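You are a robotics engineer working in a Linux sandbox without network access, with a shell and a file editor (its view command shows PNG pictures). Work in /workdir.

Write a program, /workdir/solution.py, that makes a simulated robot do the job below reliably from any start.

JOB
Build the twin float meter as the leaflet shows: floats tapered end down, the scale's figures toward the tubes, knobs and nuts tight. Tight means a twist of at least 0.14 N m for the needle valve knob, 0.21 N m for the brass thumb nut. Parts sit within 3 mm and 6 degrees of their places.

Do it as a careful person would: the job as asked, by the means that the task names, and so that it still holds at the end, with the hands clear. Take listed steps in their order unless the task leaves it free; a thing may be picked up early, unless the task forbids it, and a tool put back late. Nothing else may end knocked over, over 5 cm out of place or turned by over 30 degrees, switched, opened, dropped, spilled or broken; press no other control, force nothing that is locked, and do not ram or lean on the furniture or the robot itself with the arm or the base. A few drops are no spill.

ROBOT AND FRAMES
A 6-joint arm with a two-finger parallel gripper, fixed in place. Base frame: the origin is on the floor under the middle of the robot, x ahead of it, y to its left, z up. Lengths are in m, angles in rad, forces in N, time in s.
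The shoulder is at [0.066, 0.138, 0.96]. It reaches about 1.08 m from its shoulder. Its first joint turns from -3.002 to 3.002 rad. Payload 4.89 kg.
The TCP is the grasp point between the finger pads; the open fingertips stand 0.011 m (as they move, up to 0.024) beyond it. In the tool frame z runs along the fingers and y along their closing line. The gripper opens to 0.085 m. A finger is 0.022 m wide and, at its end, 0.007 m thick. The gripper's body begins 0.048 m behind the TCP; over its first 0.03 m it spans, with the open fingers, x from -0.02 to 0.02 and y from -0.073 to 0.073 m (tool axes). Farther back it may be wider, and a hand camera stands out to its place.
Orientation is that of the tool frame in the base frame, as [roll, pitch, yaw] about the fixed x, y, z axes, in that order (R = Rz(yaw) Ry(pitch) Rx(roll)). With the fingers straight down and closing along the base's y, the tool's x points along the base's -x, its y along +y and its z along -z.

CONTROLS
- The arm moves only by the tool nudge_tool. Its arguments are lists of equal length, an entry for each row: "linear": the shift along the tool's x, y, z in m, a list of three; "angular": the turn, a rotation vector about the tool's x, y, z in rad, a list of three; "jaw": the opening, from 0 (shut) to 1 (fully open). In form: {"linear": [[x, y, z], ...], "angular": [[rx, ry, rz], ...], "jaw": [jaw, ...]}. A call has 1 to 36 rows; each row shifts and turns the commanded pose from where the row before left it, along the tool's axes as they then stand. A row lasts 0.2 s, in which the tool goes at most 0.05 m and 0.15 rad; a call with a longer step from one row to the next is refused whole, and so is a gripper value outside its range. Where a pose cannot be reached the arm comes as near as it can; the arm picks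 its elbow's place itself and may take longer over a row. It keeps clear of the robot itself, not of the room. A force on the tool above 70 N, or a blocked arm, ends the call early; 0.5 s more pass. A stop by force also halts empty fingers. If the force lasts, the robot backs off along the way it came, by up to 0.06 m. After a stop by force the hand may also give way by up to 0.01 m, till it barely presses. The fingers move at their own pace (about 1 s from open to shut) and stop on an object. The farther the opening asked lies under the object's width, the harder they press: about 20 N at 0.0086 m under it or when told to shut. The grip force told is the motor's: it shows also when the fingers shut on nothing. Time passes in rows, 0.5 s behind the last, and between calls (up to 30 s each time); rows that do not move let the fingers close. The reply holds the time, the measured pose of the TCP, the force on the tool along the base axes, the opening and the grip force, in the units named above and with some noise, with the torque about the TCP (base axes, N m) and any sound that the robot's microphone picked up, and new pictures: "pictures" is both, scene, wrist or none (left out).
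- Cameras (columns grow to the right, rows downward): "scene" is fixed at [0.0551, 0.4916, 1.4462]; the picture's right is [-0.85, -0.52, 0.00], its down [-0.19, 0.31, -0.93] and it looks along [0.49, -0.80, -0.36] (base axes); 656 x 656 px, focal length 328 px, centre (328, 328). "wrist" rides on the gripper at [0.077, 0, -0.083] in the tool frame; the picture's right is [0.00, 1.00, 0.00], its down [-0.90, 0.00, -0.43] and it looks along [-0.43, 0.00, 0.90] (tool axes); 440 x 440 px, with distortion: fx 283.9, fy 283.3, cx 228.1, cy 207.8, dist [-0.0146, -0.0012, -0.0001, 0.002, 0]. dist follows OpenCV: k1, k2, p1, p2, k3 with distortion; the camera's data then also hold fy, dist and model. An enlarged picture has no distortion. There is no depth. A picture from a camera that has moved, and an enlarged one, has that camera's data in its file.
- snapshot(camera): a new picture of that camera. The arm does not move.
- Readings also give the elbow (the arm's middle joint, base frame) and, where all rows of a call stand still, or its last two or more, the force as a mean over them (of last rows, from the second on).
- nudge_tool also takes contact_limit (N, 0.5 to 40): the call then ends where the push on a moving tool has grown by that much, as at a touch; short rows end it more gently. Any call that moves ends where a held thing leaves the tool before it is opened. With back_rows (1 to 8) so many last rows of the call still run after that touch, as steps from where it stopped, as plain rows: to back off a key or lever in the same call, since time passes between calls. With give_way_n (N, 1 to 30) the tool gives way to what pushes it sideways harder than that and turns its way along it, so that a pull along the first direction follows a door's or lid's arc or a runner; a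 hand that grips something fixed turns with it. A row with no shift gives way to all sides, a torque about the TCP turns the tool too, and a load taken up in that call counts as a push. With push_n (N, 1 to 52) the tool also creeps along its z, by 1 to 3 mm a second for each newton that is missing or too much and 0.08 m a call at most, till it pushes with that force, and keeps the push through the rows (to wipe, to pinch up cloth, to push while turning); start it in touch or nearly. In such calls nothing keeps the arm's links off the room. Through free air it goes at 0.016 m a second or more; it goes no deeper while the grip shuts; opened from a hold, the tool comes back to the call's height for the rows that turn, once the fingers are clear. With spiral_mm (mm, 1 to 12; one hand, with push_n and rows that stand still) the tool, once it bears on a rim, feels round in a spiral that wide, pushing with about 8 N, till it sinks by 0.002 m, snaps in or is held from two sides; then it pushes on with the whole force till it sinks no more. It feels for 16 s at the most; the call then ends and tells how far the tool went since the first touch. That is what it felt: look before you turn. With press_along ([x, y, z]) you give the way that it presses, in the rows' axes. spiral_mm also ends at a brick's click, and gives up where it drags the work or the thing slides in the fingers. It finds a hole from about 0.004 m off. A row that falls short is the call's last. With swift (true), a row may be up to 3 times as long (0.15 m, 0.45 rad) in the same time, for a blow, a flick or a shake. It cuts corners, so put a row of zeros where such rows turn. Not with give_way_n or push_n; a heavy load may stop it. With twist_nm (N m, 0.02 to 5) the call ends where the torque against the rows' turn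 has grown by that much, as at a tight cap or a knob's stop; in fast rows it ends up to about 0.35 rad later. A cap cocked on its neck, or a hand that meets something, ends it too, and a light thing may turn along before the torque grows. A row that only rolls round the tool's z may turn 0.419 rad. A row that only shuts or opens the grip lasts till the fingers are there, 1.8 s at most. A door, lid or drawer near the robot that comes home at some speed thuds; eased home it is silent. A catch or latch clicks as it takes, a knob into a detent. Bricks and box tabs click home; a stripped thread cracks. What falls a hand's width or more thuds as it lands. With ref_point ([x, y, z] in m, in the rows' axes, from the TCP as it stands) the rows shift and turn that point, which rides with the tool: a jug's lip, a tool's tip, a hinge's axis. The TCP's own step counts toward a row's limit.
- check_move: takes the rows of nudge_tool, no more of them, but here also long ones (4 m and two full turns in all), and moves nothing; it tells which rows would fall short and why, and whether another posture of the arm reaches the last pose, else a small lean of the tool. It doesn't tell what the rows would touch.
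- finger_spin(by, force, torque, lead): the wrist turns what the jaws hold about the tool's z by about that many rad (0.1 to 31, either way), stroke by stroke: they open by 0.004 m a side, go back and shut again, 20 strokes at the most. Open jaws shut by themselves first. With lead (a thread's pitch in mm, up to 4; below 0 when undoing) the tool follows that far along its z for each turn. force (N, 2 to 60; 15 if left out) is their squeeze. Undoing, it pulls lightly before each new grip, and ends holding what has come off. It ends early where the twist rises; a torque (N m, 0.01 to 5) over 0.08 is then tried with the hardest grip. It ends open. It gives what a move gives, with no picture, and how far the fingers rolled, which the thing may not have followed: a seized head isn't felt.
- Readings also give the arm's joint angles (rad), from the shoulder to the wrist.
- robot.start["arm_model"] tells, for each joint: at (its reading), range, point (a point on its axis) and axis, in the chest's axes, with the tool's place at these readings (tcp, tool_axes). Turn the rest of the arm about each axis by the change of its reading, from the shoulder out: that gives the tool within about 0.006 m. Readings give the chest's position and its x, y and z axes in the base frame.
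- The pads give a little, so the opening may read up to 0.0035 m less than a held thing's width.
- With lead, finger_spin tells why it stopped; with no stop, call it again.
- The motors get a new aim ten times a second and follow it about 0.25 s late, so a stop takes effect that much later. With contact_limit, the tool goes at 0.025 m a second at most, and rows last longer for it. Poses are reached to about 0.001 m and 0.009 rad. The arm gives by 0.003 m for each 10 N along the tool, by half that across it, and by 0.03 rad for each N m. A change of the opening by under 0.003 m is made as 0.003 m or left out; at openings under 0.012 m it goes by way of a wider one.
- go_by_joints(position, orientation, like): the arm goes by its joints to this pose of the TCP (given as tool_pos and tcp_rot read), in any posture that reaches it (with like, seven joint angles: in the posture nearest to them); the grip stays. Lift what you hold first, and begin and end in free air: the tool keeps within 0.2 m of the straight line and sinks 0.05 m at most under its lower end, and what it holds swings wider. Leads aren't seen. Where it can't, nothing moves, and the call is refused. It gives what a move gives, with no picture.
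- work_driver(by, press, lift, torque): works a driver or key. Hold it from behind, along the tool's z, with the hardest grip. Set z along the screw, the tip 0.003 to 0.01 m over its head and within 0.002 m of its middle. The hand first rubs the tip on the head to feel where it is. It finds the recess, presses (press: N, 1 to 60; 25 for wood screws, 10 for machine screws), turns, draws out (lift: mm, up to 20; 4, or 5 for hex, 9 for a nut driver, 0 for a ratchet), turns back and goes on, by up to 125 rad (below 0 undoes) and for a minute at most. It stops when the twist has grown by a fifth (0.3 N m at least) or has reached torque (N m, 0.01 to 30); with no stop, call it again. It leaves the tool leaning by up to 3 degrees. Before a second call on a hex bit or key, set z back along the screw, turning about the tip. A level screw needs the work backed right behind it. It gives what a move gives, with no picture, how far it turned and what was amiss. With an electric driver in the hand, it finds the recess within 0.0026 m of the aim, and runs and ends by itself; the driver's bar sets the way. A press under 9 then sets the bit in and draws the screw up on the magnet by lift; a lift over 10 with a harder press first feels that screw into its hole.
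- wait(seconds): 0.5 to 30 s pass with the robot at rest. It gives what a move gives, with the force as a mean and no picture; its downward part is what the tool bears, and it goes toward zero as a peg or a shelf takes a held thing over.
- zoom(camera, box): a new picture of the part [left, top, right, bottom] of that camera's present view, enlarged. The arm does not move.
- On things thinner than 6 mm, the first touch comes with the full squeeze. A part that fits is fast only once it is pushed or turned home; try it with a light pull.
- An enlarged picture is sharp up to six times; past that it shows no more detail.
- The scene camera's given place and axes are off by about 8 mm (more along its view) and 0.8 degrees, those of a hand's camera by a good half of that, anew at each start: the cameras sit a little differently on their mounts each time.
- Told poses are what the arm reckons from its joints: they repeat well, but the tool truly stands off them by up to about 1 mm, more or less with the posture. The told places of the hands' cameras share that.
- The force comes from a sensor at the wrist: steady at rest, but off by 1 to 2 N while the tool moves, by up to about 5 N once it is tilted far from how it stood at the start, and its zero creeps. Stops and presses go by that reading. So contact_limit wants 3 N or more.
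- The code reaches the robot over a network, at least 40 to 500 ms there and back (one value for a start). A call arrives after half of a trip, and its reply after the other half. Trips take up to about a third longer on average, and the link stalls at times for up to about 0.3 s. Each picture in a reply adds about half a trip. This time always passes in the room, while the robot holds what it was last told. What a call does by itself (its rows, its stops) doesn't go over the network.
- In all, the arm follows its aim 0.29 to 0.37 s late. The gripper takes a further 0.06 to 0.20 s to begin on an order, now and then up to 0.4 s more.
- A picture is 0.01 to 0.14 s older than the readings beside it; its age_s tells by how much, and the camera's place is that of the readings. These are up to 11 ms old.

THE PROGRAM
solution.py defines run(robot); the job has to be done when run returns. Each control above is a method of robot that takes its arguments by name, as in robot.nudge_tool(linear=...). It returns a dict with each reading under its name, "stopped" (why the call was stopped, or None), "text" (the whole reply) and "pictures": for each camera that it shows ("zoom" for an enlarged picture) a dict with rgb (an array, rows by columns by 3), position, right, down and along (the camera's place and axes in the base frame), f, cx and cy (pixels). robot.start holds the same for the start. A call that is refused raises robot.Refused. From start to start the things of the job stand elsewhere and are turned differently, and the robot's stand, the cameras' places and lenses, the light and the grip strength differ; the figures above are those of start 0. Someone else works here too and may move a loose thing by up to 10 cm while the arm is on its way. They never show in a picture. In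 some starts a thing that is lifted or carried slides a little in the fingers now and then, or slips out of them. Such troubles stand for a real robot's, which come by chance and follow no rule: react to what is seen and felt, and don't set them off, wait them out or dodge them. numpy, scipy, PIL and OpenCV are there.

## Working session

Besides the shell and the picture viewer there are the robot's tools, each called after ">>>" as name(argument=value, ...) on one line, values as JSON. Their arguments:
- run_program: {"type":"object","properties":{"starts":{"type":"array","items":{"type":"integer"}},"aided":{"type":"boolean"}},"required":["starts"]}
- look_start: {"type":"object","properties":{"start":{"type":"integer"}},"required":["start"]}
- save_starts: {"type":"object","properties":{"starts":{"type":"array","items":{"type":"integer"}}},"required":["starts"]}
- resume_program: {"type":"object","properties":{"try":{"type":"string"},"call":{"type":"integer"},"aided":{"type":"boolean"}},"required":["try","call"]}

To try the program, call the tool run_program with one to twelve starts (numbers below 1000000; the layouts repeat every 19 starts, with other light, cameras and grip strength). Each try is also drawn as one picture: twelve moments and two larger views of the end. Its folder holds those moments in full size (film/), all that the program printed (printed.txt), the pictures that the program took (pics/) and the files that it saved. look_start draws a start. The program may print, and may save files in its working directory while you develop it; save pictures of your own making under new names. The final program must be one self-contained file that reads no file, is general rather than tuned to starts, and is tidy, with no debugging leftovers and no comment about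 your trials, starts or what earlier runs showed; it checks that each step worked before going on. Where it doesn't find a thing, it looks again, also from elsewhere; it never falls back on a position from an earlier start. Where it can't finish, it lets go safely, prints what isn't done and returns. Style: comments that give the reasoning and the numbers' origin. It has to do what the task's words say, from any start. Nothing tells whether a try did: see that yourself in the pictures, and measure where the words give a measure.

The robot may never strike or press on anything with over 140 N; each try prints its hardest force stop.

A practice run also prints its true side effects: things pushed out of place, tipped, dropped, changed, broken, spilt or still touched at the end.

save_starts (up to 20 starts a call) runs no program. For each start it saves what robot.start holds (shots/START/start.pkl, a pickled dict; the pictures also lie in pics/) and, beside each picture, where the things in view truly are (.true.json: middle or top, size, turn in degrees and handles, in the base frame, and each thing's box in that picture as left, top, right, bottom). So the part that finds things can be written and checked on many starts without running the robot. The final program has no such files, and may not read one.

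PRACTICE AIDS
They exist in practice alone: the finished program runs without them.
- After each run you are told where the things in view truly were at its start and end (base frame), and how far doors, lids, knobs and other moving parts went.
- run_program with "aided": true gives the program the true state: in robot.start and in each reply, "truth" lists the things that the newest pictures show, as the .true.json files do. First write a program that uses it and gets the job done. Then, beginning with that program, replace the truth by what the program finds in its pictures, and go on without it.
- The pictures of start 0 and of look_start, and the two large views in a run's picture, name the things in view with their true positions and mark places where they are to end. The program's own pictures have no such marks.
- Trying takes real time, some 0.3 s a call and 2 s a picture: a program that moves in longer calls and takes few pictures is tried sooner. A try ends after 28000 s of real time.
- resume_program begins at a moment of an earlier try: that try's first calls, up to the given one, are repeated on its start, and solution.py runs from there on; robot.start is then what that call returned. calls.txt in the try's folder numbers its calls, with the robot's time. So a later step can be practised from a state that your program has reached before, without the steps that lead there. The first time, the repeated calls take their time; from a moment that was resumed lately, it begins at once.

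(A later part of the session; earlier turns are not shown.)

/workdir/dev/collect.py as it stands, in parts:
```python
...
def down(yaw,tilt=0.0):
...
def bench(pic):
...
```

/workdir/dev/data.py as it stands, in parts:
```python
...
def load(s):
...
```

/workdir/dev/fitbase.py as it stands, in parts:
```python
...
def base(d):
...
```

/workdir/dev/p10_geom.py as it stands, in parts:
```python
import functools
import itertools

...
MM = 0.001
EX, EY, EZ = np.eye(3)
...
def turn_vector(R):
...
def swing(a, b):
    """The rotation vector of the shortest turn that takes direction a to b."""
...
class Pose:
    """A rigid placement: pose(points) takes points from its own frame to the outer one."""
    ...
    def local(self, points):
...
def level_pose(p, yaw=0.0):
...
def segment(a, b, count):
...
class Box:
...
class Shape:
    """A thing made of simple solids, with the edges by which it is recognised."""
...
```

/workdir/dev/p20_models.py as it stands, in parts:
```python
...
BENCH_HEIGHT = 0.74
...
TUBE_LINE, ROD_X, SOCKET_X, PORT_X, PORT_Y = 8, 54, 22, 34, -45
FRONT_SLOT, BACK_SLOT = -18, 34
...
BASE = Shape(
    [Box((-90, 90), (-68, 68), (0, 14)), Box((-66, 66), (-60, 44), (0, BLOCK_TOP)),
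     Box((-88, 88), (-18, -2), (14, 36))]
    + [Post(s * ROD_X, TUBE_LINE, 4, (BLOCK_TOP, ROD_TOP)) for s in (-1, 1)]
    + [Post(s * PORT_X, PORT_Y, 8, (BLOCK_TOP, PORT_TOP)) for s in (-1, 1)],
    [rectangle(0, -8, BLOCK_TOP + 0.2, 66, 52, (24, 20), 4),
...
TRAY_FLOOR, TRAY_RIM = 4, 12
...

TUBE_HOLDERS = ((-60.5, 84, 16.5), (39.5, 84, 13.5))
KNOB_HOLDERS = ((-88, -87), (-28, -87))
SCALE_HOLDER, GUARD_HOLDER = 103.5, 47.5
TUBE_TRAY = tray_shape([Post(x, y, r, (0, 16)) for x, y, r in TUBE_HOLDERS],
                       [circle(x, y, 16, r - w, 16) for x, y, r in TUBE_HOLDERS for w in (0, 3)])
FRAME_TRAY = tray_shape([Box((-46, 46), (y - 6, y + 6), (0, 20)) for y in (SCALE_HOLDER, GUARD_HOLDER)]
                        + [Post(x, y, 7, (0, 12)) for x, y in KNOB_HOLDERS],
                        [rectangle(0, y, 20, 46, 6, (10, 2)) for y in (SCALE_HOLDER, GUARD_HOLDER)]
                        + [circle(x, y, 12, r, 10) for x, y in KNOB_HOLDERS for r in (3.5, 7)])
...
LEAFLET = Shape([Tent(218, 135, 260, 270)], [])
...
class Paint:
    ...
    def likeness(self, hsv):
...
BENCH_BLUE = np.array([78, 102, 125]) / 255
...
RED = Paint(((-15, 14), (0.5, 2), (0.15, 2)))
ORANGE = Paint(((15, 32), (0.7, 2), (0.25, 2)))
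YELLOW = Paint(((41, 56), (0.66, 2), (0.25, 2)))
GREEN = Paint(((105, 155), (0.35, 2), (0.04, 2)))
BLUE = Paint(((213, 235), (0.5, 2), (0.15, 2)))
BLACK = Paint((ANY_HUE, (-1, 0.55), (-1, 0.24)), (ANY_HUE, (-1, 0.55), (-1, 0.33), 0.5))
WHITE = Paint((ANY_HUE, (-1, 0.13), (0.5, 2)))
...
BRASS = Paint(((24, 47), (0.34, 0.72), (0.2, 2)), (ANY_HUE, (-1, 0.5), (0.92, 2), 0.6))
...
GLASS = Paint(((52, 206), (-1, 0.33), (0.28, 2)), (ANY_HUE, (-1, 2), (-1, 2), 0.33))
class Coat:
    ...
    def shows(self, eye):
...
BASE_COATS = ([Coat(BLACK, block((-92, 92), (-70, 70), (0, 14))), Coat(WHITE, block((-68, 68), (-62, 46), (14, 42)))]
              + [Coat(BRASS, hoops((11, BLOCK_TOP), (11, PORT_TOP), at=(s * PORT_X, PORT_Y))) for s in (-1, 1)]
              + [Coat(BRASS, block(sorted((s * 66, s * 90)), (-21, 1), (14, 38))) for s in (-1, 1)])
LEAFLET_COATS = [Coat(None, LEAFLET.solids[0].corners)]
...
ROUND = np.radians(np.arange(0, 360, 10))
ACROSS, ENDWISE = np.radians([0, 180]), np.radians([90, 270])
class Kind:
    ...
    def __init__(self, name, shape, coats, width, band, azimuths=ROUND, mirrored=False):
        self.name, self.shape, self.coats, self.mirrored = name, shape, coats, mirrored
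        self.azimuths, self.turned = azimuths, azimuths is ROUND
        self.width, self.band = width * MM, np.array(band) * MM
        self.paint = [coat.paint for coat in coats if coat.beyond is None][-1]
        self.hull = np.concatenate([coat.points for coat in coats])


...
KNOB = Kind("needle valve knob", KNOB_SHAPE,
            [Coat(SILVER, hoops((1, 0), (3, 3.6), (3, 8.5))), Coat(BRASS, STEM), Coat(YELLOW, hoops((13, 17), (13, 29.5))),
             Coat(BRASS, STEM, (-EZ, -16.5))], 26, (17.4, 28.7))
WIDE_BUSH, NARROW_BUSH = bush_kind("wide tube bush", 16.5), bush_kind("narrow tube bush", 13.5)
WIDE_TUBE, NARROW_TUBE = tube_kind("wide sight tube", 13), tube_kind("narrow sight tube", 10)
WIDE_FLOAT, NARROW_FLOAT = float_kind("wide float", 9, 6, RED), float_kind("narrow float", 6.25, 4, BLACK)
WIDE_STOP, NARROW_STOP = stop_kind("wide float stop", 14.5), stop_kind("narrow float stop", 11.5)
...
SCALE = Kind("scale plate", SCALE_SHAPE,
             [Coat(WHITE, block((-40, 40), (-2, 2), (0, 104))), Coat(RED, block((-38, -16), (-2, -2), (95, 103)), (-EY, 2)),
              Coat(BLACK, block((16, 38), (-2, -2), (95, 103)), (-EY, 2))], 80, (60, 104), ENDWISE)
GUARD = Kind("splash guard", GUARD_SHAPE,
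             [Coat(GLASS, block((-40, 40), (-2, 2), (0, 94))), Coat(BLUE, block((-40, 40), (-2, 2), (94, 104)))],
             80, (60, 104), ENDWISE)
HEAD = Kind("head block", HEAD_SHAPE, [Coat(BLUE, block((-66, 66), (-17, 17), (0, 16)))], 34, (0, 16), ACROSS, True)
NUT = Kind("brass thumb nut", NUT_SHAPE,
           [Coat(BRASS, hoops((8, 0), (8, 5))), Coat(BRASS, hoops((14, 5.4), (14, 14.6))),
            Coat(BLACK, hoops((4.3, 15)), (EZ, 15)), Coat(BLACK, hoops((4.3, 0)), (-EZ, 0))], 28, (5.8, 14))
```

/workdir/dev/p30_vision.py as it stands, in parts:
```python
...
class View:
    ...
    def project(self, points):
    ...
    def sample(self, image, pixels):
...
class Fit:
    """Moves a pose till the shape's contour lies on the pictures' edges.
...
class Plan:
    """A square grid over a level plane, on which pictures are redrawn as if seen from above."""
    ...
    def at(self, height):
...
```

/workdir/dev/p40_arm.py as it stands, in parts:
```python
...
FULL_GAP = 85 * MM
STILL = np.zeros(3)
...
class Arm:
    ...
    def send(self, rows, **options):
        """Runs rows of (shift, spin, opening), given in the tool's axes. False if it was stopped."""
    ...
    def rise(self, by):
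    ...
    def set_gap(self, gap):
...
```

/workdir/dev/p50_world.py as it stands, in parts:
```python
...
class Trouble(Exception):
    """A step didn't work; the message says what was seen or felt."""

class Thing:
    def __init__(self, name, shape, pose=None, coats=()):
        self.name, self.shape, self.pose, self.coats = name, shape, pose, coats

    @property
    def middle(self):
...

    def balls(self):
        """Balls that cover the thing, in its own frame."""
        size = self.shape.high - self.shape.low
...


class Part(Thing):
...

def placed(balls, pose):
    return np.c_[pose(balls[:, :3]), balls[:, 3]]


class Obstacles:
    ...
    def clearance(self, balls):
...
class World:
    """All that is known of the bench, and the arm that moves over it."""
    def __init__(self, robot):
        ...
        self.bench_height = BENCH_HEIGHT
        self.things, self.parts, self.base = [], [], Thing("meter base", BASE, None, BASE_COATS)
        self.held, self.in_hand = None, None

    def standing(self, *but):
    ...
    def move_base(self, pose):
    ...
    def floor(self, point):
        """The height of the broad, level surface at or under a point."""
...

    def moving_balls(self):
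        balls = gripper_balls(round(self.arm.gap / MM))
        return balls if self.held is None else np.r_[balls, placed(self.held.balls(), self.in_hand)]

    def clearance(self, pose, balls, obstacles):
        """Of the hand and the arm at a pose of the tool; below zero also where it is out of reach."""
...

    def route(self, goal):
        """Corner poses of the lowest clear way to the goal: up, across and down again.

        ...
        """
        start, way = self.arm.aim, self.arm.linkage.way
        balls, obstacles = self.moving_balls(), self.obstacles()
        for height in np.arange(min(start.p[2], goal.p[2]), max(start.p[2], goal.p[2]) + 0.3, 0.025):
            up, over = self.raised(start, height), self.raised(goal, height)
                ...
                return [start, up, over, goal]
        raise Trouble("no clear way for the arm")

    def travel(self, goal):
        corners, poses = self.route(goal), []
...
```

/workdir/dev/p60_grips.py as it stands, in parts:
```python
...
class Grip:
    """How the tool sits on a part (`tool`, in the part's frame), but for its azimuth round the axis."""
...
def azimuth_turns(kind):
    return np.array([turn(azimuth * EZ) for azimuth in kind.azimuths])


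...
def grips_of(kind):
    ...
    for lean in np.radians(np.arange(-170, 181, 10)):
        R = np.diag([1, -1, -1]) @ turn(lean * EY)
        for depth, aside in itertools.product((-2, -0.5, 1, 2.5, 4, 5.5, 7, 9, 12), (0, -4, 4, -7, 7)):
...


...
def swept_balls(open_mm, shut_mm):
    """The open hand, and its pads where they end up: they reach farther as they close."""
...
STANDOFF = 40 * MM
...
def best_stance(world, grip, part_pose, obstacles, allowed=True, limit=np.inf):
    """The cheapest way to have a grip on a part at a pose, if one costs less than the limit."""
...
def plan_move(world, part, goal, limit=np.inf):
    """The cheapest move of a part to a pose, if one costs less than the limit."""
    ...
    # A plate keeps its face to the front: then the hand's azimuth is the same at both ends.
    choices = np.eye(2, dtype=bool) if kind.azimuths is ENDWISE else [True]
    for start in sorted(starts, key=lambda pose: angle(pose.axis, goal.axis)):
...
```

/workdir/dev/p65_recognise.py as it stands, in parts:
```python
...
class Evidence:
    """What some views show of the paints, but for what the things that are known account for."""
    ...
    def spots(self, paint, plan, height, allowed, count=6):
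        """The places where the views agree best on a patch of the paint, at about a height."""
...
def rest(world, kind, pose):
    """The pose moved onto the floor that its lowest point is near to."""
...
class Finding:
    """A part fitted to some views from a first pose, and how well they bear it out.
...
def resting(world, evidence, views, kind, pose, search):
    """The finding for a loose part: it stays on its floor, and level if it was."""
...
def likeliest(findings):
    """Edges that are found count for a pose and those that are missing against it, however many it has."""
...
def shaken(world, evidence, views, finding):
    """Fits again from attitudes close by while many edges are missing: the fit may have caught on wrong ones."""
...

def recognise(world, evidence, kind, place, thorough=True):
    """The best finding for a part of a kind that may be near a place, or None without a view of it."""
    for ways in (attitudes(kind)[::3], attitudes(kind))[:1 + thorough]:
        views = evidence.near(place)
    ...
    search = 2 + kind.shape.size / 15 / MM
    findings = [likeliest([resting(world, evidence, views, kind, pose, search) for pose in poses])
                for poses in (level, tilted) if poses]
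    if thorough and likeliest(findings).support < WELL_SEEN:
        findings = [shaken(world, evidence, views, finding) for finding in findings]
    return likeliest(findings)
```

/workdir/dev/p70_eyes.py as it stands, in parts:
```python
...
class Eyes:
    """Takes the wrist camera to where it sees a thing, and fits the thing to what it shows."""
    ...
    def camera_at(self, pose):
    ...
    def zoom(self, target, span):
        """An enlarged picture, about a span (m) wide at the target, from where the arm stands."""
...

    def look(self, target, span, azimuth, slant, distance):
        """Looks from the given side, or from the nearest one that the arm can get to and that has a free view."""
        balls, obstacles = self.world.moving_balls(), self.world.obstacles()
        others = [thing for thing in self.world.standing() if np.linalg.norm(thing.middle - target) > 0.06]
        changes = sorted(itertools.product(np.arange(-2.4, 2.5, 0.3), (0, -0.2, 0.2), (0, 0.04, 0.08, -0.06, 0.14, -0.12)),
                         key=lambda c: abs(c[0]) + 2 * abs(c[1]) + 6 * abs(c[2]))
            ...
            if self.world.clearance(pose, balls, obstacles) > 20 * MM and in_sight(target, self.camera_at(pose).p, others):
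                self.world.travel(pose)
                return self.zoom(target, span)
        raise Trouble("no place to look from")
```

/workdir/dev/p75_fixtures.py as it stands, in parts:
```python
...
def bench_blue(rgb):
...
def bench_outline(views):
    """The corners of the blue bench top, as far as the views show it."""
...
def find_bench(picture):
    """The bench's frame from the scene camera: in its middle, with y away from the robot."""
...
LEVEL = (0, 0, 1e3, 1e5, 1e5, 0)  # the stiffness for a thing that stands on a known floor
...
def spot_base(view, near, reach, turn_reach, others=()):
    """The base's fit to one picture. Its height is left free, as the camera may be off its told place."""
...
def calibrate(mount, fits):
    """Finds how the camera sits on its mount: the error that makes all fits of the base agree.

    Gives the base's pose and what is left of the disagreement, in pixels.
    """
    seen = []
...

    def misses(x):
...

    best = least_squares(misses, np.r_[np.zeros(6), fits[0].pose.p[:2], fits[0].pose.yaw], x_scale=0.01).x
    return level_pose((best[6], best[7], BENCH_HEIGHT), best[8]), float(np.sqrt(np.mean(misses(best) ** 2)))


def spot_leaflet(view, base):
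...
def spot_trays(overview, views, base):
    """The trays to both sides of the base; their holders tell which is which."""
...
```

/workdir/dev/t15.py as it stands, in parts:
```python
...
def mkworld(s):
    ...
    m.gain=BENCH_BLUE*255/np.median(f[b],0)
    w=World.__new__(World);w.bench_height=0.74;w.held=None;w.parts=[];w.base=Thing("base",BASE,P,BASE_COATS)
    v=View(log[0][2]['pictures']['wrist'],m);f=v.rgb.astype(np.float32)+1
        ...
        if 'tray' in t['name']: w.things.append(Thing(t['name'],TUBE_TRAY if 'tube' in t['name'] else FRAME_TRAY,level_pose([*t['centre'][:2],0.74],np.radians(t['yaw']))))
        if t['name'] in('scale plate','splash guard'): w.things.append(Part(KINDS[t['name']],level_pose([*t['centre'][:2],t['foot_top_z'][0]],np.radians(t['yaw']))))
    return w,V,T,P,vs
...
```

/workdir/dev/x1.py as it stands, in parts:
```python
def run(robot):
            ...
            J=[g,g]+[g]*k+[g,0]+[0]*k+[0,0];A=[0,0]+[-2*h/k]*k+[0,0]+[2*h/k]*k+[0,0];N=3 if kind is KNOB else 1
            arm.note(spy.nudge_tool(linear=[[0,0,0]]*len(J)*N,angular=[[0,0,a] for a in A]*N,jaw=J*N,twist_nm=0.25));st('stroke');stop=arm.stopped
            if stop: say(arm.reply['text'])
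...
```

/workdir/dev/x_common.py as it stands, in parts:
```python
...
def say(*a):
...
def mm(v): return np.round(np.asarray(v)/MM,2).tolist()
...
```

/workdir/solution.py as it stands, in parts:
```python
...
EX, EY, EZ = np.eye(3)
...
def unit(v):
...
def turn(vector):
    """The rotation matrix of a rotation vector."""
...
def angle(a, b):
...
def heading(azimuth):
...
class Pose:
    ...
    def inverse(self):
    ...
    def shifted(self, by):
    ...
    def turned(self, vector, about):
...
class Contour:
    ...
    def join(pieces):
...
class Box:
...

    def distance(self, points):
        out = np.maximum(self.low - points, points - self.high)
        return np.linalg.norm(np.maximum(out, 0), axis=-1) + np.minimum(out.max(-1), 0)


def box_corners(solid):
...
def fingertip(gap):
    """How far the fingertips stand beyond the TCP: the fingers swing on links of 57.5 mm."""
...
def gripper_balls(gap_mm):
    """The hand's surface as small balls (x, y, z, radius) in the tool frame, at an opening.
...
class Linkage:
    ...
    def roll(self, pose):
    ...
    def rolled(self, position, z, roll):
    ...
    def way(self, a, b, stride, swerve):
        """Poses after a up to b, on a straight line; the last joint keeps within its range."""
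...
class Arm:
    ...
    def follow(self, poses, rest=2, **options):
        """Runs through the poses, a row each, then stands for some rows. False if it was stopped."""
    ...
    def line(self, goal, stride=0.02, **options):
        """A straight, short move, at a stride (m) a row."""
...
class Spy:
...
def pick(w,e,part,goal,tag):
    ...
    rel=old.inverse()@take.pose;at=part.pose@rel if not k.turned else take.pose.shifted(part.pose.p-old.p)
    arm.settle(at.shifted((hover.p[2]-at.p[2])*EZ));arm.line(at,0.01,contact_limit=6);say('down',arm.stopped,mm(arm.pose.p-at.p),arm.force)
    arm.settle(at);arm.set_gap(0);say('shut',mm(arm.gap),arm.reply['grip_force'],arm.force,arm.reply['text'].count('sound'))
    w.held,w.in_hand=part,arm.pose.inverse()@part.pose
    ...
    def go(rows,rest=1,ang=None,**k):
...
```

```bash
cd /workdir; python3 - <<'E'
def sub(path, old, new):
    s=open(path).read(); assert s.count(old)==1,(path,old,s.count(old)); open(path,'w').write(s.replace(old,new))
p='/workdir/dev/p65_recognise.py'
sub(p,'''def recognise(world, evidence, kind, place, thorough=True):
    """The best finding for a part of a kind that may be near a place, or None without a view of it."""
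''','''def face_forward(views, pose):
    """The scale's pose with its face on the side where the views show its red corner."""
    def votes(pose):
        corner = pose(segment((-36, -2, 99), (-18, -2, 99), 9).points)
        return sum((view.sample(view.likeness(RED), view.project(corner)[None]) - 0.3).mean()
                   for view in views if pose.local(view.camera.p)[1] < -0.05 and view.shows(corner).all())
    return max(pose, pose @ level_pose((0, 0, 0), np.pi), key=votes)


def recognise(world, evidence, kind, place, thorough=True):
    """The best finding for a part of a kind that may be near a place, or None without a view of it."""
    holders = [seat.pose for seat in world.holders
               if kind in seat.kinds and np.linalg.norm(seat.pose(kind.shape.middle) - place) < 15 * MM]
''')
sub(p,'''    findings = [likeliest([resting(world, evidence, views, kind, pose, search) for pose in poses])
                for poses in (level, tilted) if poses]
''','''    findings = [likeliest([resting(world, evidence, views, kind, pose, search) for pose in poses])
                for poses in (level + holders, tilted) if poses]
''')
sub(p,'''        findings = [shaken(world, evidence, views, finding) for finding in findings]
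    return likeliest(findings)
''','''        findings = [shaken(world, evidence, views, finding) for finding in findings]
    best = likeliest(findings)
    if kind is SCALE:
        best.pose = face_forward(views, best.pose)
    return best
''')
p='/workdir/dev/p50_world.py'
sub(p,'''def placed(balls, pose):''','''class Seat:
    """A pose for parts of some kinds, and how deep (mm) they sink below the rim round it."""

    def __init__(self, kinds, pose, depth=0):
        self.kinds, self.pose, self.depth = kinds, pose, depth * MM


def placed(balls, pose):''')
sub(p,'''        self.things, self.parts, self.base = [], [], Thing("meter base", BASE, None, BASE_COATS)
''','''        self.base = Thing("meter base", BASE, None, BASE_COATS)
        self.things, self.parts, self.holders = [], [], []
''')
p='/workdir/dev/p20_models.py'
sub(p,'''TUBE_HOLDERS = ((-60.5, 84, 16.5), (39.5, 84, 13.5))
''','''TUBE_HOLDERS = ((-60.5, 84, 16.5), (39.5, 84, 13.5))
''')
E
sed -i 's/w.parts=\[\];/w.parts=[];w.holders=[];/' dev/t15.py
cat > dev/p80_finder.py <<'E'


# --------------------------------------------------------- finding the parts

# Till they are found, the things on the bench are taken to fill these boxes: the tallest loose
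# part stands 108 mm high, the base's rods 184 mm and the leaflet, behind them, 270 mm.
UNSEEN_FIXTURES = Thing("fixtures", Shape([Box((-700, 700), (-400, 400), (0, 200)),
                                           Box((-700, 700), (50, 400), (0, 280))], [], clear=True))
UNSEEN_PARTS = Thing("loose parts", Shape([Box((-600, 600), (-320, 400), (0, 112))], [], clear=True))

# Places (m, in the base's frame) that are looked at from two sides each, and those sides' azimuths.
SURVEYS = ((((-0.33, -0.04), (0, -0.04), (0.33, -0.04)), (0.65, -0.65)),
           (((0.42, -0.12), (0.14, -0.14), (-0.14, -0.14), (-0.42, -0.12), (-0.36, 0.16), (0, 0.06), (0.36, 0.16)),
            (1.2, -1.2)))

# The paints in the order in which they are looked for, the doubtful ones last, and the quality from
# which a finding is beyond doubt. Right ones reach 1.3 to 1.9, but only about 1 for glass and white.
SURE = {WHITE: 1.0, BLUE: 1.3, GREEN: 1.3, ORANGE: 1.3, YELLOW: 1.3, BRASS: 1.3, RED: 1.25, GLASS: 0.95, BLACK: 1.2}
DOUBT = 0.3  # a finding so far under that still counts if there is no better one


class Finder:
    def __init__(self, world):
        self.world, self.eyes = world, Eyes(world)
        self.bench, self.outline = None, None

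    @property
    def front(self):
        return self.bench.yaw - np.pi / 2

    def find_fixtures(self):
        """Finds the base, and calibrates the camera on it; then the leaflet, the trays and the parts."""
        world, eyes = self.world, self.eyes
        self.bench = UNSEEN_FIXTURES.pose = find_bench(world.robot.start["pictures"]["scene"])
        world.things = [UNSEEN_FIXTURES]
        for aside in (0, 0.4, -0.4):
            overview = eyes.look(self.bench((0, -0.05, 0)), 2, self.front + aside, 0.25, 0.62)
            fit = spot_base(overview, self.bench, 0.25, 0.5)
            if fit.support > 0.35:
                break
        else:
            raise Trouble("the meter's base wasn't found")
        pixels = overview.rgb.reshape(-1, 3)
        eyes.mount.gain = 255 * BENCH_BLUE / np.median(pixels[bench_blue(pixels)], 0)
        self.bench = UNSEEN_PARTS.pose = world.base.pose = level_pose((*fit.pose.p[:2], BENCH_HEIGHT), fit.pose.yaw)
        leaflet = Thing("leaflet", LEAFLET, spot_leaflet(overview, self.bench), LEAFLET_COATS)
        world.things = [UNSEEN_PARTS, leaflet]
        self.calibrate()
        self.bench, leaflet.pose = world.base.pose, spot_leaflet(overview, world.base.pose)

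        views = self.survey(*SURVEYS[0])
        self.outline = bench_outline([overview] + views)
        tube_tray, frame_tray = (fit.pose for fit in spot_trays(overview, views, self.bench))
        world.things = [leaflet, Thing("tube tray", TUBE_TRAY, tube_tray), Thing("frame tray", FRAME_TRAY, frame_tray)]
        world.holders = [Seat([kind], tube_tray @ Pose(np.array([x, y, TRAY_FLOOR]) * MM), 12)
                         for kind, (x, y, _) in zip((WIDE_TUBE, NARROW_TUBE), TUBE_HOLDERS)]
        world.holders += [Seat([SCALE, GUARD], frame_tray @ Pose(np.array([0, y, TRAY_FLOOR]) * MM), 16)
                          for y in (SCALE_HOLDER, GUARD_HOLDER)]
        with self.wary():
            self.sort_out(views)

    def calibrate(self):
        """Looks at the base from far, near and all round: only so do a shift and a turn of the camera differ."""
        world, eyes, fits = self.world, self.eyes, []
        middle = world.base.pose((0, -0.008, 0.04))
        for aside, slant, distance in ((0, 0.25, 0.6), (1.4, 0.54, 0.34), (0, 0.69, 0.34), (-1.4, 0.54, 0.34),
                                       (-0.3, 0.3, 0.3), (0.7, 0.14, 0.34), (-0.7, 0.5, 0.45)):
            fit = spot_base(eyes.look(middle, 0.19, self.front + aside, slant, distance), world.base.pose, 0.04, 0.12)
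            say("calib", round(fit.support, 2), mm(fit.pose.p - world.base.pose.p))  #D
            if fit.support > 0.45:
                fits.append(fit)
            if len(fits) == 5:
                break
        if len(fits) < 3:
            raise Trouble("the meter's base wasn't seen well enough")
        world.base.pose = calibrate(eyes.mount, fits)
        say("mount", mm(eyes.mount.error.p), np.degrees(turn_vector(eyes.mount.error.R)).round(2), eyes.mount.gain.round(2))  #D

    @contextlib.contextmanager
    def wary(self):
        """While a part is missing it may stand anywhere, so the hand keeps above all of them."""
        self.world.things.append(UNSEEN_PARTS)
        try:
            yield
        finally:
            self.world.things.remove(UNSEEN_PARTS)

    def survey(self, places, asides):
        """Four enlarged pictures from each standpoint: the smallest part needs about 2 pixels a mm."""
        views = []
        for k, (x, y) in enumerate(places):
            for aside in asides[::(-1) ** k]:
                try:
                    self.eyes.face(self.bench((x, y, 0)), self.front + aside, 0.55, 0.5)
                except NoWay:
                    continue
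                if self.world.arm.gap < 0.9 * FULL_GAP:
                    self.world.arm.set_gap(FULL_GAP)
                camera = self.eyes.camera_at(self.world.arm.pose)
                views += [self.eyes.zoom(camera((right, down, 0.5)), 0.25) for right in (-0.11, 0.11) for down in (-0.125, 0.085)]
        return views

    def missing(self, paint):
        return [part for part in self.world.parts if part.pose is None and part.kind.paint is paint]

    def sort_out(self, views):
        """Finds the missing parts that some views of the bench hint at."""
        for paint, sure in SURE.items():
            doubtful = []
            for place in self.likely_places(views, paint):
                finding = self.inspect(paint, place)
                if finding is not None and finding.quality > sure:
                    self.accept(finding)
                elif finding is not None:
                    doubtful.append(finding)
            for finding in sorted(doubtful, key=lambda f: -f.quality):
                if any(part.kind is finding.kind for part in self.missing(paint)) and self.is_new(finding.middle):
                    self.accept(finding)

    def loose_kinds(self, paint):
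        return list(dict.fromkeys(p.kind for p in self.world.parts if p.on_base is None and p.kind.paint is paint))

    def is_new(self, place):
        return all(np.linalg.norm(part.middle - place) > 10 * MM for part in self.world.parts if part.pose is not None)

    def likely_places(self, views, paint):
        """Yields places worth a close look, the likeliest first, for as long as a part of the paint is missing."""
        plan, tried = Plan(self.bench((0, 0.05, 0)), 0.6, 3 * MM), []
        on_bench = np.zeros(plan.places.shape[:2], np.uint8)
        cv2.fillConvexPoly(on_bench, np.rint((self.outline - plan.corner) / plan.cell).astype(np.int32), 1)
        on_bench = cv2.dilate(on_bench, np.ones((5, 5)))
        # A part's middle is about 10 mm up, or 50 mm if it is tall or has fallen on the base.
        for height in (50, 10) if paint in (GLASS, WHITE) else (10, 50):
            if not self.missing(paint):
                return
            evidence, kinds = Evidence(views, self.world.standing()), [part.kind for part in self.missing(paint)]
            places = evidence.spots(paint, plan, BENCH_HEIGHT + height * MM, on_bench, 10 if paint is BLACK else 6)
            places += [seat.pose(kind.shape.middle) for seat in self.world.holders for kind in set(kinds) if kind in seat.kinds]
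            guesses = [recognise(self.world, evidence, kind, place, False) for place in places for kind in set(kinds)]
            guesses = sorted((g for g in guesses if g is not None and g.quality > 0.45), key=lambda g: -g.quality)
            say("guesses", kinds[0].name, height, [(round(g.quality, 2), self.bench.local(g.middle).round(3).tolist()) for g in guesses[:5]])  #D
            looks = len(kinds) + 2
            for guess in guesses:
                if looks and self.missing(paint) and self.is_new(guess.middle) and all(
                        np.linalg.norm(guess.middle - place) > 15 * MM for place in tried):
                    looks -= 1
                    tried.append(guess.middle)
                    yield guess.middle

    def inspect(self, paint, place):
        """The loose part of a paint that close looks at a place show, if any."""
        kinds, views, best = self.loose_kinds(paint), [], None
        span = max(kind.shape.size for kind in kinds) + 0.035
        # Starting on the side where the hand is saves a swing.
        side = np.sign(self.bench.local(self.eyes.camera_at(self.world.arm.pose).p - place + self.bench.p)[0]) or 1
        for aside, slant in ((0.7, 0.55), (-0.7, 0.42), (0, 0.72)):
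            try:
                views.append(self.eyes.look(place, span, self.front + side * aside, slant, 0.3))
            except NoWay:
                continue
            if len(views) > 1:
                evidence = Evidence(views, self.world.standing())
                findings = [f for f in (recognise(self.world, evidence, kind, place) for kind in kinds) if f is not None]
                best = max(findings, key=lambda f: f.quality, default=None)
                say("inspect", len(views), [show(f, self.bench) for f in findings])  #D
                keep("inspect", self.world, views=views, kinds=[k.name for k in kinds], place=place)  #D
                if best is None or not SURE[paint] - 2 * DOUBT < best.quality < SURE[paint] + 0.1:
                    break
                place = best.middle
        return best if best is not None and best.quality > SURE[paint] - DOUBT else None

    def accept(self, finding):
        """Gives the pose to a missing part of its kind; with none missing, someone has moved a known one."""
        parts = [part for part in self.world.parts if part.kind is finding.kind and part.on_base is None]
        min(parts, key=lambda p: 0 if p.pose is None else np.linalg.norm(p.middle - finding.middle)).pose = finding.pose

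    def find(self, part, last_seen=None):
        """Looks for a part where it was last seen, then all over the bench, from ever more sides."""
        with self.wary():
            finding = None if last_seen is None else self.inspect(part.kind.paint, last_seen)
            if finding is not None and finding.quality > SURE[part.kind.paint] - DOUBT / 2:
                self.accept(finding)
            for places, asides in SURVEYS:
                if part.pose is None:
                    self.sort_out(self.survey(places, asides))
        return part.pose is not None

    def fit_base(self, view):
        """Corrects the base's pose by a view of it. False if the view doesn't show it there."""
        world = self.world
        others = [(part.shape, part.pose) for part in world.parts if part.on_base is not None or part is world.held]
        for search in (3, 12):
            fit = Fit([view], BASE, world.base.pose, (search / 2, 2, 1.5, 1, 1, 0.8), LEVEL, others, search)
            say("base", mm(fit.pose.p - world.base.pose.p), round(np.degrees(fit.pose.yaw - world.base.pose.yaw), 2), round(fit.support, 2), fit.points)  #D
            if fit.support > 0.42:
                world.move_base(fit.pose)
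                return True
        return False

    def find_base(self):
        """Looks for the base from high above, after someone has moved it."""
        world = self.world
        for aside in (0, 0.8, -0.8):
            view = self.eyes.look(world.base.pose.p, 0.42, self.front + aside, 0.2, 0.5)
            if self.fit_base(view):
                return
            before, fit = world.base.pose, spot_base(view, world.base.pose, 0.12, 0.8)
            world.move_base(level_pose((*fit.pose.p[:2], BENCH_HEIGHT), fit.pose.yaw))
            if self.fit_base(view):
                return
            world.move_base(before)
        raise Trouble("the meter's base wasn't found again")

    def free_spot(self, part):
        """The roomiest place on the bare bench before the base, where a part can be stood or laid."""
        places = self.bench([(x, y, 0) for x in np.arange(-0.2, 0.21, 0.02) for y in np.arange(-0.22, -0.11, 0.015)])
        things = self.world.standing(part)
        # Low things such as a tray's rim hinder the hand less than tall ones.
        room = np.min([np.maximum(solid.distance(thing.pose.local(places + 2 * MM * EZ)), 0)
                       * (1.6 if solid.high[2] < 13 * MM else 1) for thing in things for solid in thing.shape.solids], 0)
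        edge = np.array([cv2.pointPolygonTest(self.outline, tuple(place[:2]), True) for place in places])
        return places[np.minimum(room, edge).argmax()]
E
python3 - <<'E'
def sub(path, old, new):
    s=open(path).read(); assert s.count(old)==1,(path,old,s.count(old)); open(path,'w').write(s.replace(old,new))
p='/workdir/dev/p70_eyes.py'
sub(p,'''    def look(self, target, span, azimuth, slant, distance):
        """Looks from the given side,''','''    def face(self, target, azimuth, slant, distance):
        """Faces a target from the given side,''')
sub(p,'''                self.world.travel(pose)
                return self.zoom(target, span)
        raise Trouble("no place to look from")
''','''                with contextlib.suppress(NoWay):
                    return self.world.travel(pose)
        raise NoWay("no place to look from")

    def look(self, target, span, azimuth, slant, distance):
        self.face(target, azimuth, slant, distance)
        return self.zoom(target, span)
''')
p='/workdir/dev/p50_world.py'
sub(p,'''class Thing:
''','''class NoWay(Trouble):
    """The arm can't get there; nothing has moved."""


class Thing:
''')
sub(p,'raise Trouble("no clear way for the arm")','raise NoWay("no clear way for the arm")')
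sub('/workdir/dev/p10_geom.py','import functools\n','import contextlib\nimport functools\n')
p='/workdir/dev/p75_fixtures.py'
sub(p,'''    """Finds how the camera sits on its mount: the error that makes all fits of the base agree.

    Gives the base's pose and what is left of the disagreement, in pixels.
    """''','''    """Finds the camera's error on its mount that makes all fits of the base agree; gives the base's pose."""''')
sub(p,'''    return level_pose((best[6], best[7], BENCH_HEIGHT), best[8]), float(np.sqrt(np.mean(misses(best) ** 2)))''','''    misses(best)
    return level_pose((best[6], best[7], BENCH_HEIGHT), best[8])''')
E
```

```text
(no output)
```

```bash
cd /workdir; python3 - <<'E'
def sub(path, old, new):
    s=open(path).read(); assert s.count(old)==1,(path,old,s.count(old)); open(path,'w').write(s.replace(old,new))
p='/workdir/dev/p70_eyes.py'
sub(p,'''        others = [thing for thing in self.world.standing() if np.linalg.norm(thing.middle - target) > 0.06]
''','''        others = [thing for thing in self.world.standing() if thing.distance(target) > 6 * MM]
''')
p='/workdir/dev/p50_world.py'
sub(p,'''    def balls(self):
''','''    def distance(self, points):
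        return np.min([solid.distance(self.pose.local(points)) for solid in self.shape.solids], 0)

    def balls(self):
''')
sub(p,'''    """A pose for parts of some kinds, and how deep (mm) they sink below the rim round it."""

    def __init__(self, kinds, pose, depth=0):
        self.kinds, self.pose, self.depth = kinds, pose, depth * MM
''','''    """A pose for parts of some kinds, on a carrier or in the room, and how far (mm) below its rim that is."""

    def __init__(self, kinds, local, carrier=None, depth=0):
        self.kinds, self.local, self.carrier, self.depth = kinds, local, carrier, depth * MM

    @property
    def pose(self):
        return self.local if self.carrier is None else self.carrier.pose @ self.local


def at_mm(x, y, z):
    return Pose(np.array([x, y, z]) * MM)
''')
sub(p,'''    def moving_balls(self):
        balls = gripper_balls(round(self.arm.gap / MM))
''','''    def moving_balls(self):
        balls = gripper_balls(round(self.arm.gap / MM))
''')
sub(p,'''    def route(self, goal):''','''    def route(self, goal, balls):''')
sub(p,'''        balls, obstacles = self.moving_balls(), self.obstacles()
        for height''','''        obstacles = self.obstacles()
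        for height''')
s=open(p).read();s=s[:s.index('    def travel(self, goal):')]+'''    def travel(self, goal, gap=None):
        """Goes to a pose by a clear way; on top of it the fingers take on a new opening, if one is given."""
        if gap is None or abs(gap - self.arm.gap) < 1.5 * MM:
            self.pass_through(self.route(goal, self.moving_balls()))
        else:
            corners = self.route(goal, np.r_[self.moving_balls(), gripper_balls(round(gap / MM))])
            self.pass_through(corners[:3])
            self.arm.set_gap(gap)
            self.pass_through(corners[2:])

    def pass_through(self, corners):
        poses = []
        for a, b in zip(corners, corners[1:]):
            if np.linalg.norm(b.p - a.p) > 0.1 * MM or not np.allclose(a.R, b.R, atol=1e-3):
                # The arm follows late and cuts corners, so it stands a row at each.
                poses += self.arm.linkage.way(a, b, 0.04, 0.14) + [b]
        if poses and not self.arm.follow(poses, rest=1):
            raise Trouble(f"the arm was stopped on its way: {self.arm.stopped}")
''';open(p,'w').write(s)
p='/workdir/dev/p60_grips.py'
sub(p,"np.array([turn(azimuth * EZ) for azimuth in kind.azimuths])","np.array([turn((azimuth - kind.azimuths[0]) * EZ) for azimuth in kind.azimuths])")
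sub(p,"R = np.diag([1, -1, -1]) @ turn(lean * EY)","R = turn(kind.azimuths[0] * EZ) @ np.diag([1, -1, -1]) @ turn(lean * EY)")
sub(p,"if kind.azimuths is ENDWISE else","if kind.plate else")
p='/workdir/dev/p20_models.py'
sub(p,"self.azimuths, self.turned = azimuths, azimuths is ROUND","self.azimuths, self.turned, self.plate = azimuths, azimuths is ROUND, azimuths is ENDWISE")
p='/workdir/dev/p80_finder.py'
sub(p,'''        tube_tray, frame_tray = (fit.pose for fit in spot_trays(overview, views, self.bench))
        world.things = [leaflet, Thing("tube tray", TUBE_TRAY, tube_tray), Thing("frame tray", FRAME_TRAY, frame_tray)]
        world.holders = [Seat([kind], tube_tray @ Pose(np.array([x, y, TRAY_FLOOR]) * MM), 12)
                         for kind, (x, y, _) in zip((WIDE_TUBE, NARROW_TUBE), TUBE_HOLDERS)]
        world.holders += [Seat([SCALE, GUARD], frame_tray @ Pose(np.array([0, y, TRAY_FLOOR]) * MM), 16)
                          for y in (SCALE_HOLDER, GUARD_HOLDER)]
''','''        tube_tray, frame_tray = (Thing("tray", fit.shape, fit.pose) for fit in spot_trays(overview, views, self.bench))
        world.things = [leaflet, tube_tray, frame_tray]
        world.holders = [Seat([kind], at_mm(x, y, TRAY_FLOOR), tube_tray, 12)
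                         for kind, (x, y, _) in zip((WIDE_TUBE, NARROW_TUBE), TUBE_HOLDERS)]
        world.holders += [Seat([SCALE, GUARD], at_mm(0, y, TRAY_FLOOR), frame_tray, 16) for y in (SCALE_HOLDER, GUARD_HOLDER)]
''')
sub(p,'''                    self.eyes.face(self.bench((x, y, 0)), self.front + aside, 0.55, 0.5)
                except NoWay:
                    continue
                if self.world.arm.gap < 0.9 * FULL_GAP:
                    self.world.arm.set_gap(FULL_GAP)
''','''                    self.eyes.face(self.bench((x, y, 0)), self.front + aside, 0.55, 0.5)
                except NoWay:
                    continue
''')
sub(p,'''    def find_base(self):''','''    def shows_mounted(self, views, part, pose):
        """The finding for a part at its place in the meter, with its height left free."""
        eye, middle = views[0].camera.p, pose(part.shape.middle)
        known = []
        for thing in self.world.standing(part):
            # Only what is opaque and nearer hides the part's paint.
            hides = isinstance(thing, Part) and thing.kind.coats[0].paint is not GLASS and (
                np.linalg.norm(thing.middle - eye) < np.linalg.norm(middle - eye))
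            known.append(Thing(thing.name, thing.shape, thing.pose, thing.coats if hides else ()))
        return Finding(Evidence(views, known), views, part.kind, pose, (20, 20, 0.2, 1e3, 1e3, 1e3), 3)

    def find_base(self):''')
p='/workdir/dev/p70_eyes.py'
sub(p,'''        balls, obstacles = self.world.moving_balls(), self.world.obstacles()
''','''        # Open fingers leave the widest view.
        gap = FULL_GAP if self.world.held is None else None
        balls, obstacles = gripper_balls(round(gap / MM)) if gap else self.world.moving_balls(), self.world.obstacles()
''')
sub(p,"return self.world.travel(pose)","return self.world.travel(pose, gap)")
E
cat > dev/p85_hands.py <<'E'


# ------------------------------------------------------------------ handling

TOUCH = 4.0  # N: a light touch that is still well above the sensor's noise in motion
HOVER = 10 * MM

# Where to try again (mm) when a part meets the rim. Round holes have about 1.3 mm of play and
# chamfer; a slot has 0.3 mm and no chamfer, but only the way across it matters at first.
ROUND_TRIES = [np.zeros(3)] + [1.8 * MM * heading(np.radians(a)) for a in (0, 180, 60, 240, 120, 300)]
SLOT_TRIES = [y * MM * EY for y in (0, 0.45, -0.45, 0, 0.9, -0.9, 0.2, -0.2, 1.35, -1.35, 0.7, -0.7, 1.8, -1.8, 2.3, -2.3)]


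class Hands:
    """Takes parts up and puts them into seats, by sight and then by feel."""

    def __init__(self, world, finder):
        self.world, self.arm, self.finder, self.eyes = world, world.arm, finder, finder.eyes

    def holds(self, part):
        # The pads give, so the opening reads up to 3.5 mm under the width.
        return -3.5 * MM < self.arm.gap - part.kind.width < 2 * MM

    def stopovers(self, part):
        """Where a part may be put down to be taken anew: upright if possible, else lying, else as it is."""
        kind, spot = part.kind, self.finder.free_spot(part)
        holders = [holder for holder in self.world.holders if kind.plate and kind in holder.kinds
                   and all(other.distance(holder.pose((0, 0, 0.05))) > 3 * MM for other in self.world.standing(part))]
        seats = [Seat([kind], holder.local @ level_pose((0, 0, 0), yaw), holder.carrier, holder.depth / MM)
                 for holder in holders for yaw in (0, np.pi)]
        level = turn(self.finder.bench.yaw * EZ)
        ways = [] if kind.plate else [level]
        if kind.turned:
            ways += [level @ turn(yaw * EZ) @ turn(np.pi / 2 * EX) for yaw in np.radians((90, 270, 0, 180))]
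        if kind.plate:
            face_up = turn(-np.sign(-part.pose.R[2, 1] or 1) * np.pi / 2 * EX)
            ways += [level @ turn(yaw * EZ) @ face_up for yaw in np.radians((90, 270, 0, 180))]
        else:
            ways.append(part.pose.R)
        poses = [rest(self.world, kind, Pose(spot - R @ kind.shape.middle, R)) for R in ways]
        return seats + [Seat([kind], pose) for pose in poses]

    def advance(self, part, seat):
        """Takes a part to its seat or, if no good grip suits both ends, a stage nearer. True if it is in."""
        stopovers = self.stopovers(part)
        useful = list(itertools.takewhile(
            lambda s: np.linalg.norm(s.pose.p - part.pose.p) > 0.03 or angle(s.pose.axis, part.pose.axis) > 0.4, stopovers))
        # A move that costs 6 has a weak grip and passes within a millimetre or two of several things.
        for goal, limit in [(seat, 6)] + [(stopover, np.inf) for stopover in useful] + [(seat, np.inf)]:
            move = plan_move(self.world, part, goal.pose, limit)
            if move.take is not None:
                break
        else:
            raise NoWay("there is no room to take it")
        say("plan", "seat" if goal is seat else stopovers.index(goal), round(move.cost, 2), "grip", mm(move.grip.tool.p), round(np.degrees(angle(move.grip.tool.axis, -EZ))), "slant", round(np.degrees(angle(move.take.pose.axis, -EZ))))  #D
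        self.pick(part, move)
        for goal in [goal] + stopovers:
            with contextlib.suppress(NoWay):
                self.deliver(goal)
                return goal is seat
        raise Trouble("there is no room to put it down")

    def pick(self, part, move):
        world, arm, kind = self.world, self.arm, part.kind
        part.pose = move.start
        world.travel(move.take.pose.shifted(STANDOFF * EZ), move.take.gap)
        view = self.eyes.zoom(part.middle, kind.shape.size + 0.025)
        seen = Finding(Evidence([view], world.standing(part)), [view], kind, part.pose,
                       (0, 0, 1e3, 1e4, 1e4, 1e4 * kind.turned), 4)
        say("hover", show(seen, self.finder.bench), mm(seen.middle - part.middle))  #D
        keep("hover", world, views=[view], part=part.name, pose=part.pose)  #D
        if seen.quality < 0.6 * SURE[kind.paint] or np.linalg.norm(seen.middle - part.middle) > 5 * MM:
            raise Trouble("it isn't where it was seen")
        take, part.pose = seen.pose @ part.pose.inverse() @ move.take.pose, seen.pose
        arm.follow([take.shifted(STANDOFF * EZ)], rest=0)
        if not arm.line(take, 0.005, contact_limit=TOUCH + 1):
            raise Trouble("the fingers met something on the way down")
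        arm.set_gap(0)
        say("shut", mm(arm.gap), arm.reply["grip_force"], arm.force)  #D
        if not self.holds(part):
            shut = arm.gap
            arm.set_gap(max(move.take.gap, shut + 4 * MM))
            raise Trouble(f"the fingers shut to {shut / MM:.0f} mm")
        # The pads have pushed the part to their middle and set it square between them.
        tool = part.pose.inverse() @ arm.pose
        closing = unit(tool.R[:, 1] * [1, 1, 0]) if kind.turned else np.round(tool.R[:, 1])
        tool = tool.turned(swing(tool.R[:, 1], closing), tool.p)
        world.held, world.in_hand = part, tool.shifted(-closing * (closing @ tool.p)).inverse()
        arm.rise(STANDOFF)
        self.look_in_hand()

    def look_in_hand(self):
        """Corrects the held part's pose in the fingers. False if it has slid noticeably."""
        world, part, tool = self.world, self.world.held, self.arm.pose
        if not self.holds(part):
            raise Trouble("it slipped out of the fingers")
        shape, was = part.shape, tool @ world.in_hand
        view = self.eyes.zoom(was(shape.middle), shape.size + 0.012)
        others = [(thing.shape, thing.pose) for thing in world.standing() if thing.distance(was(shape.middle)) < 0.1]
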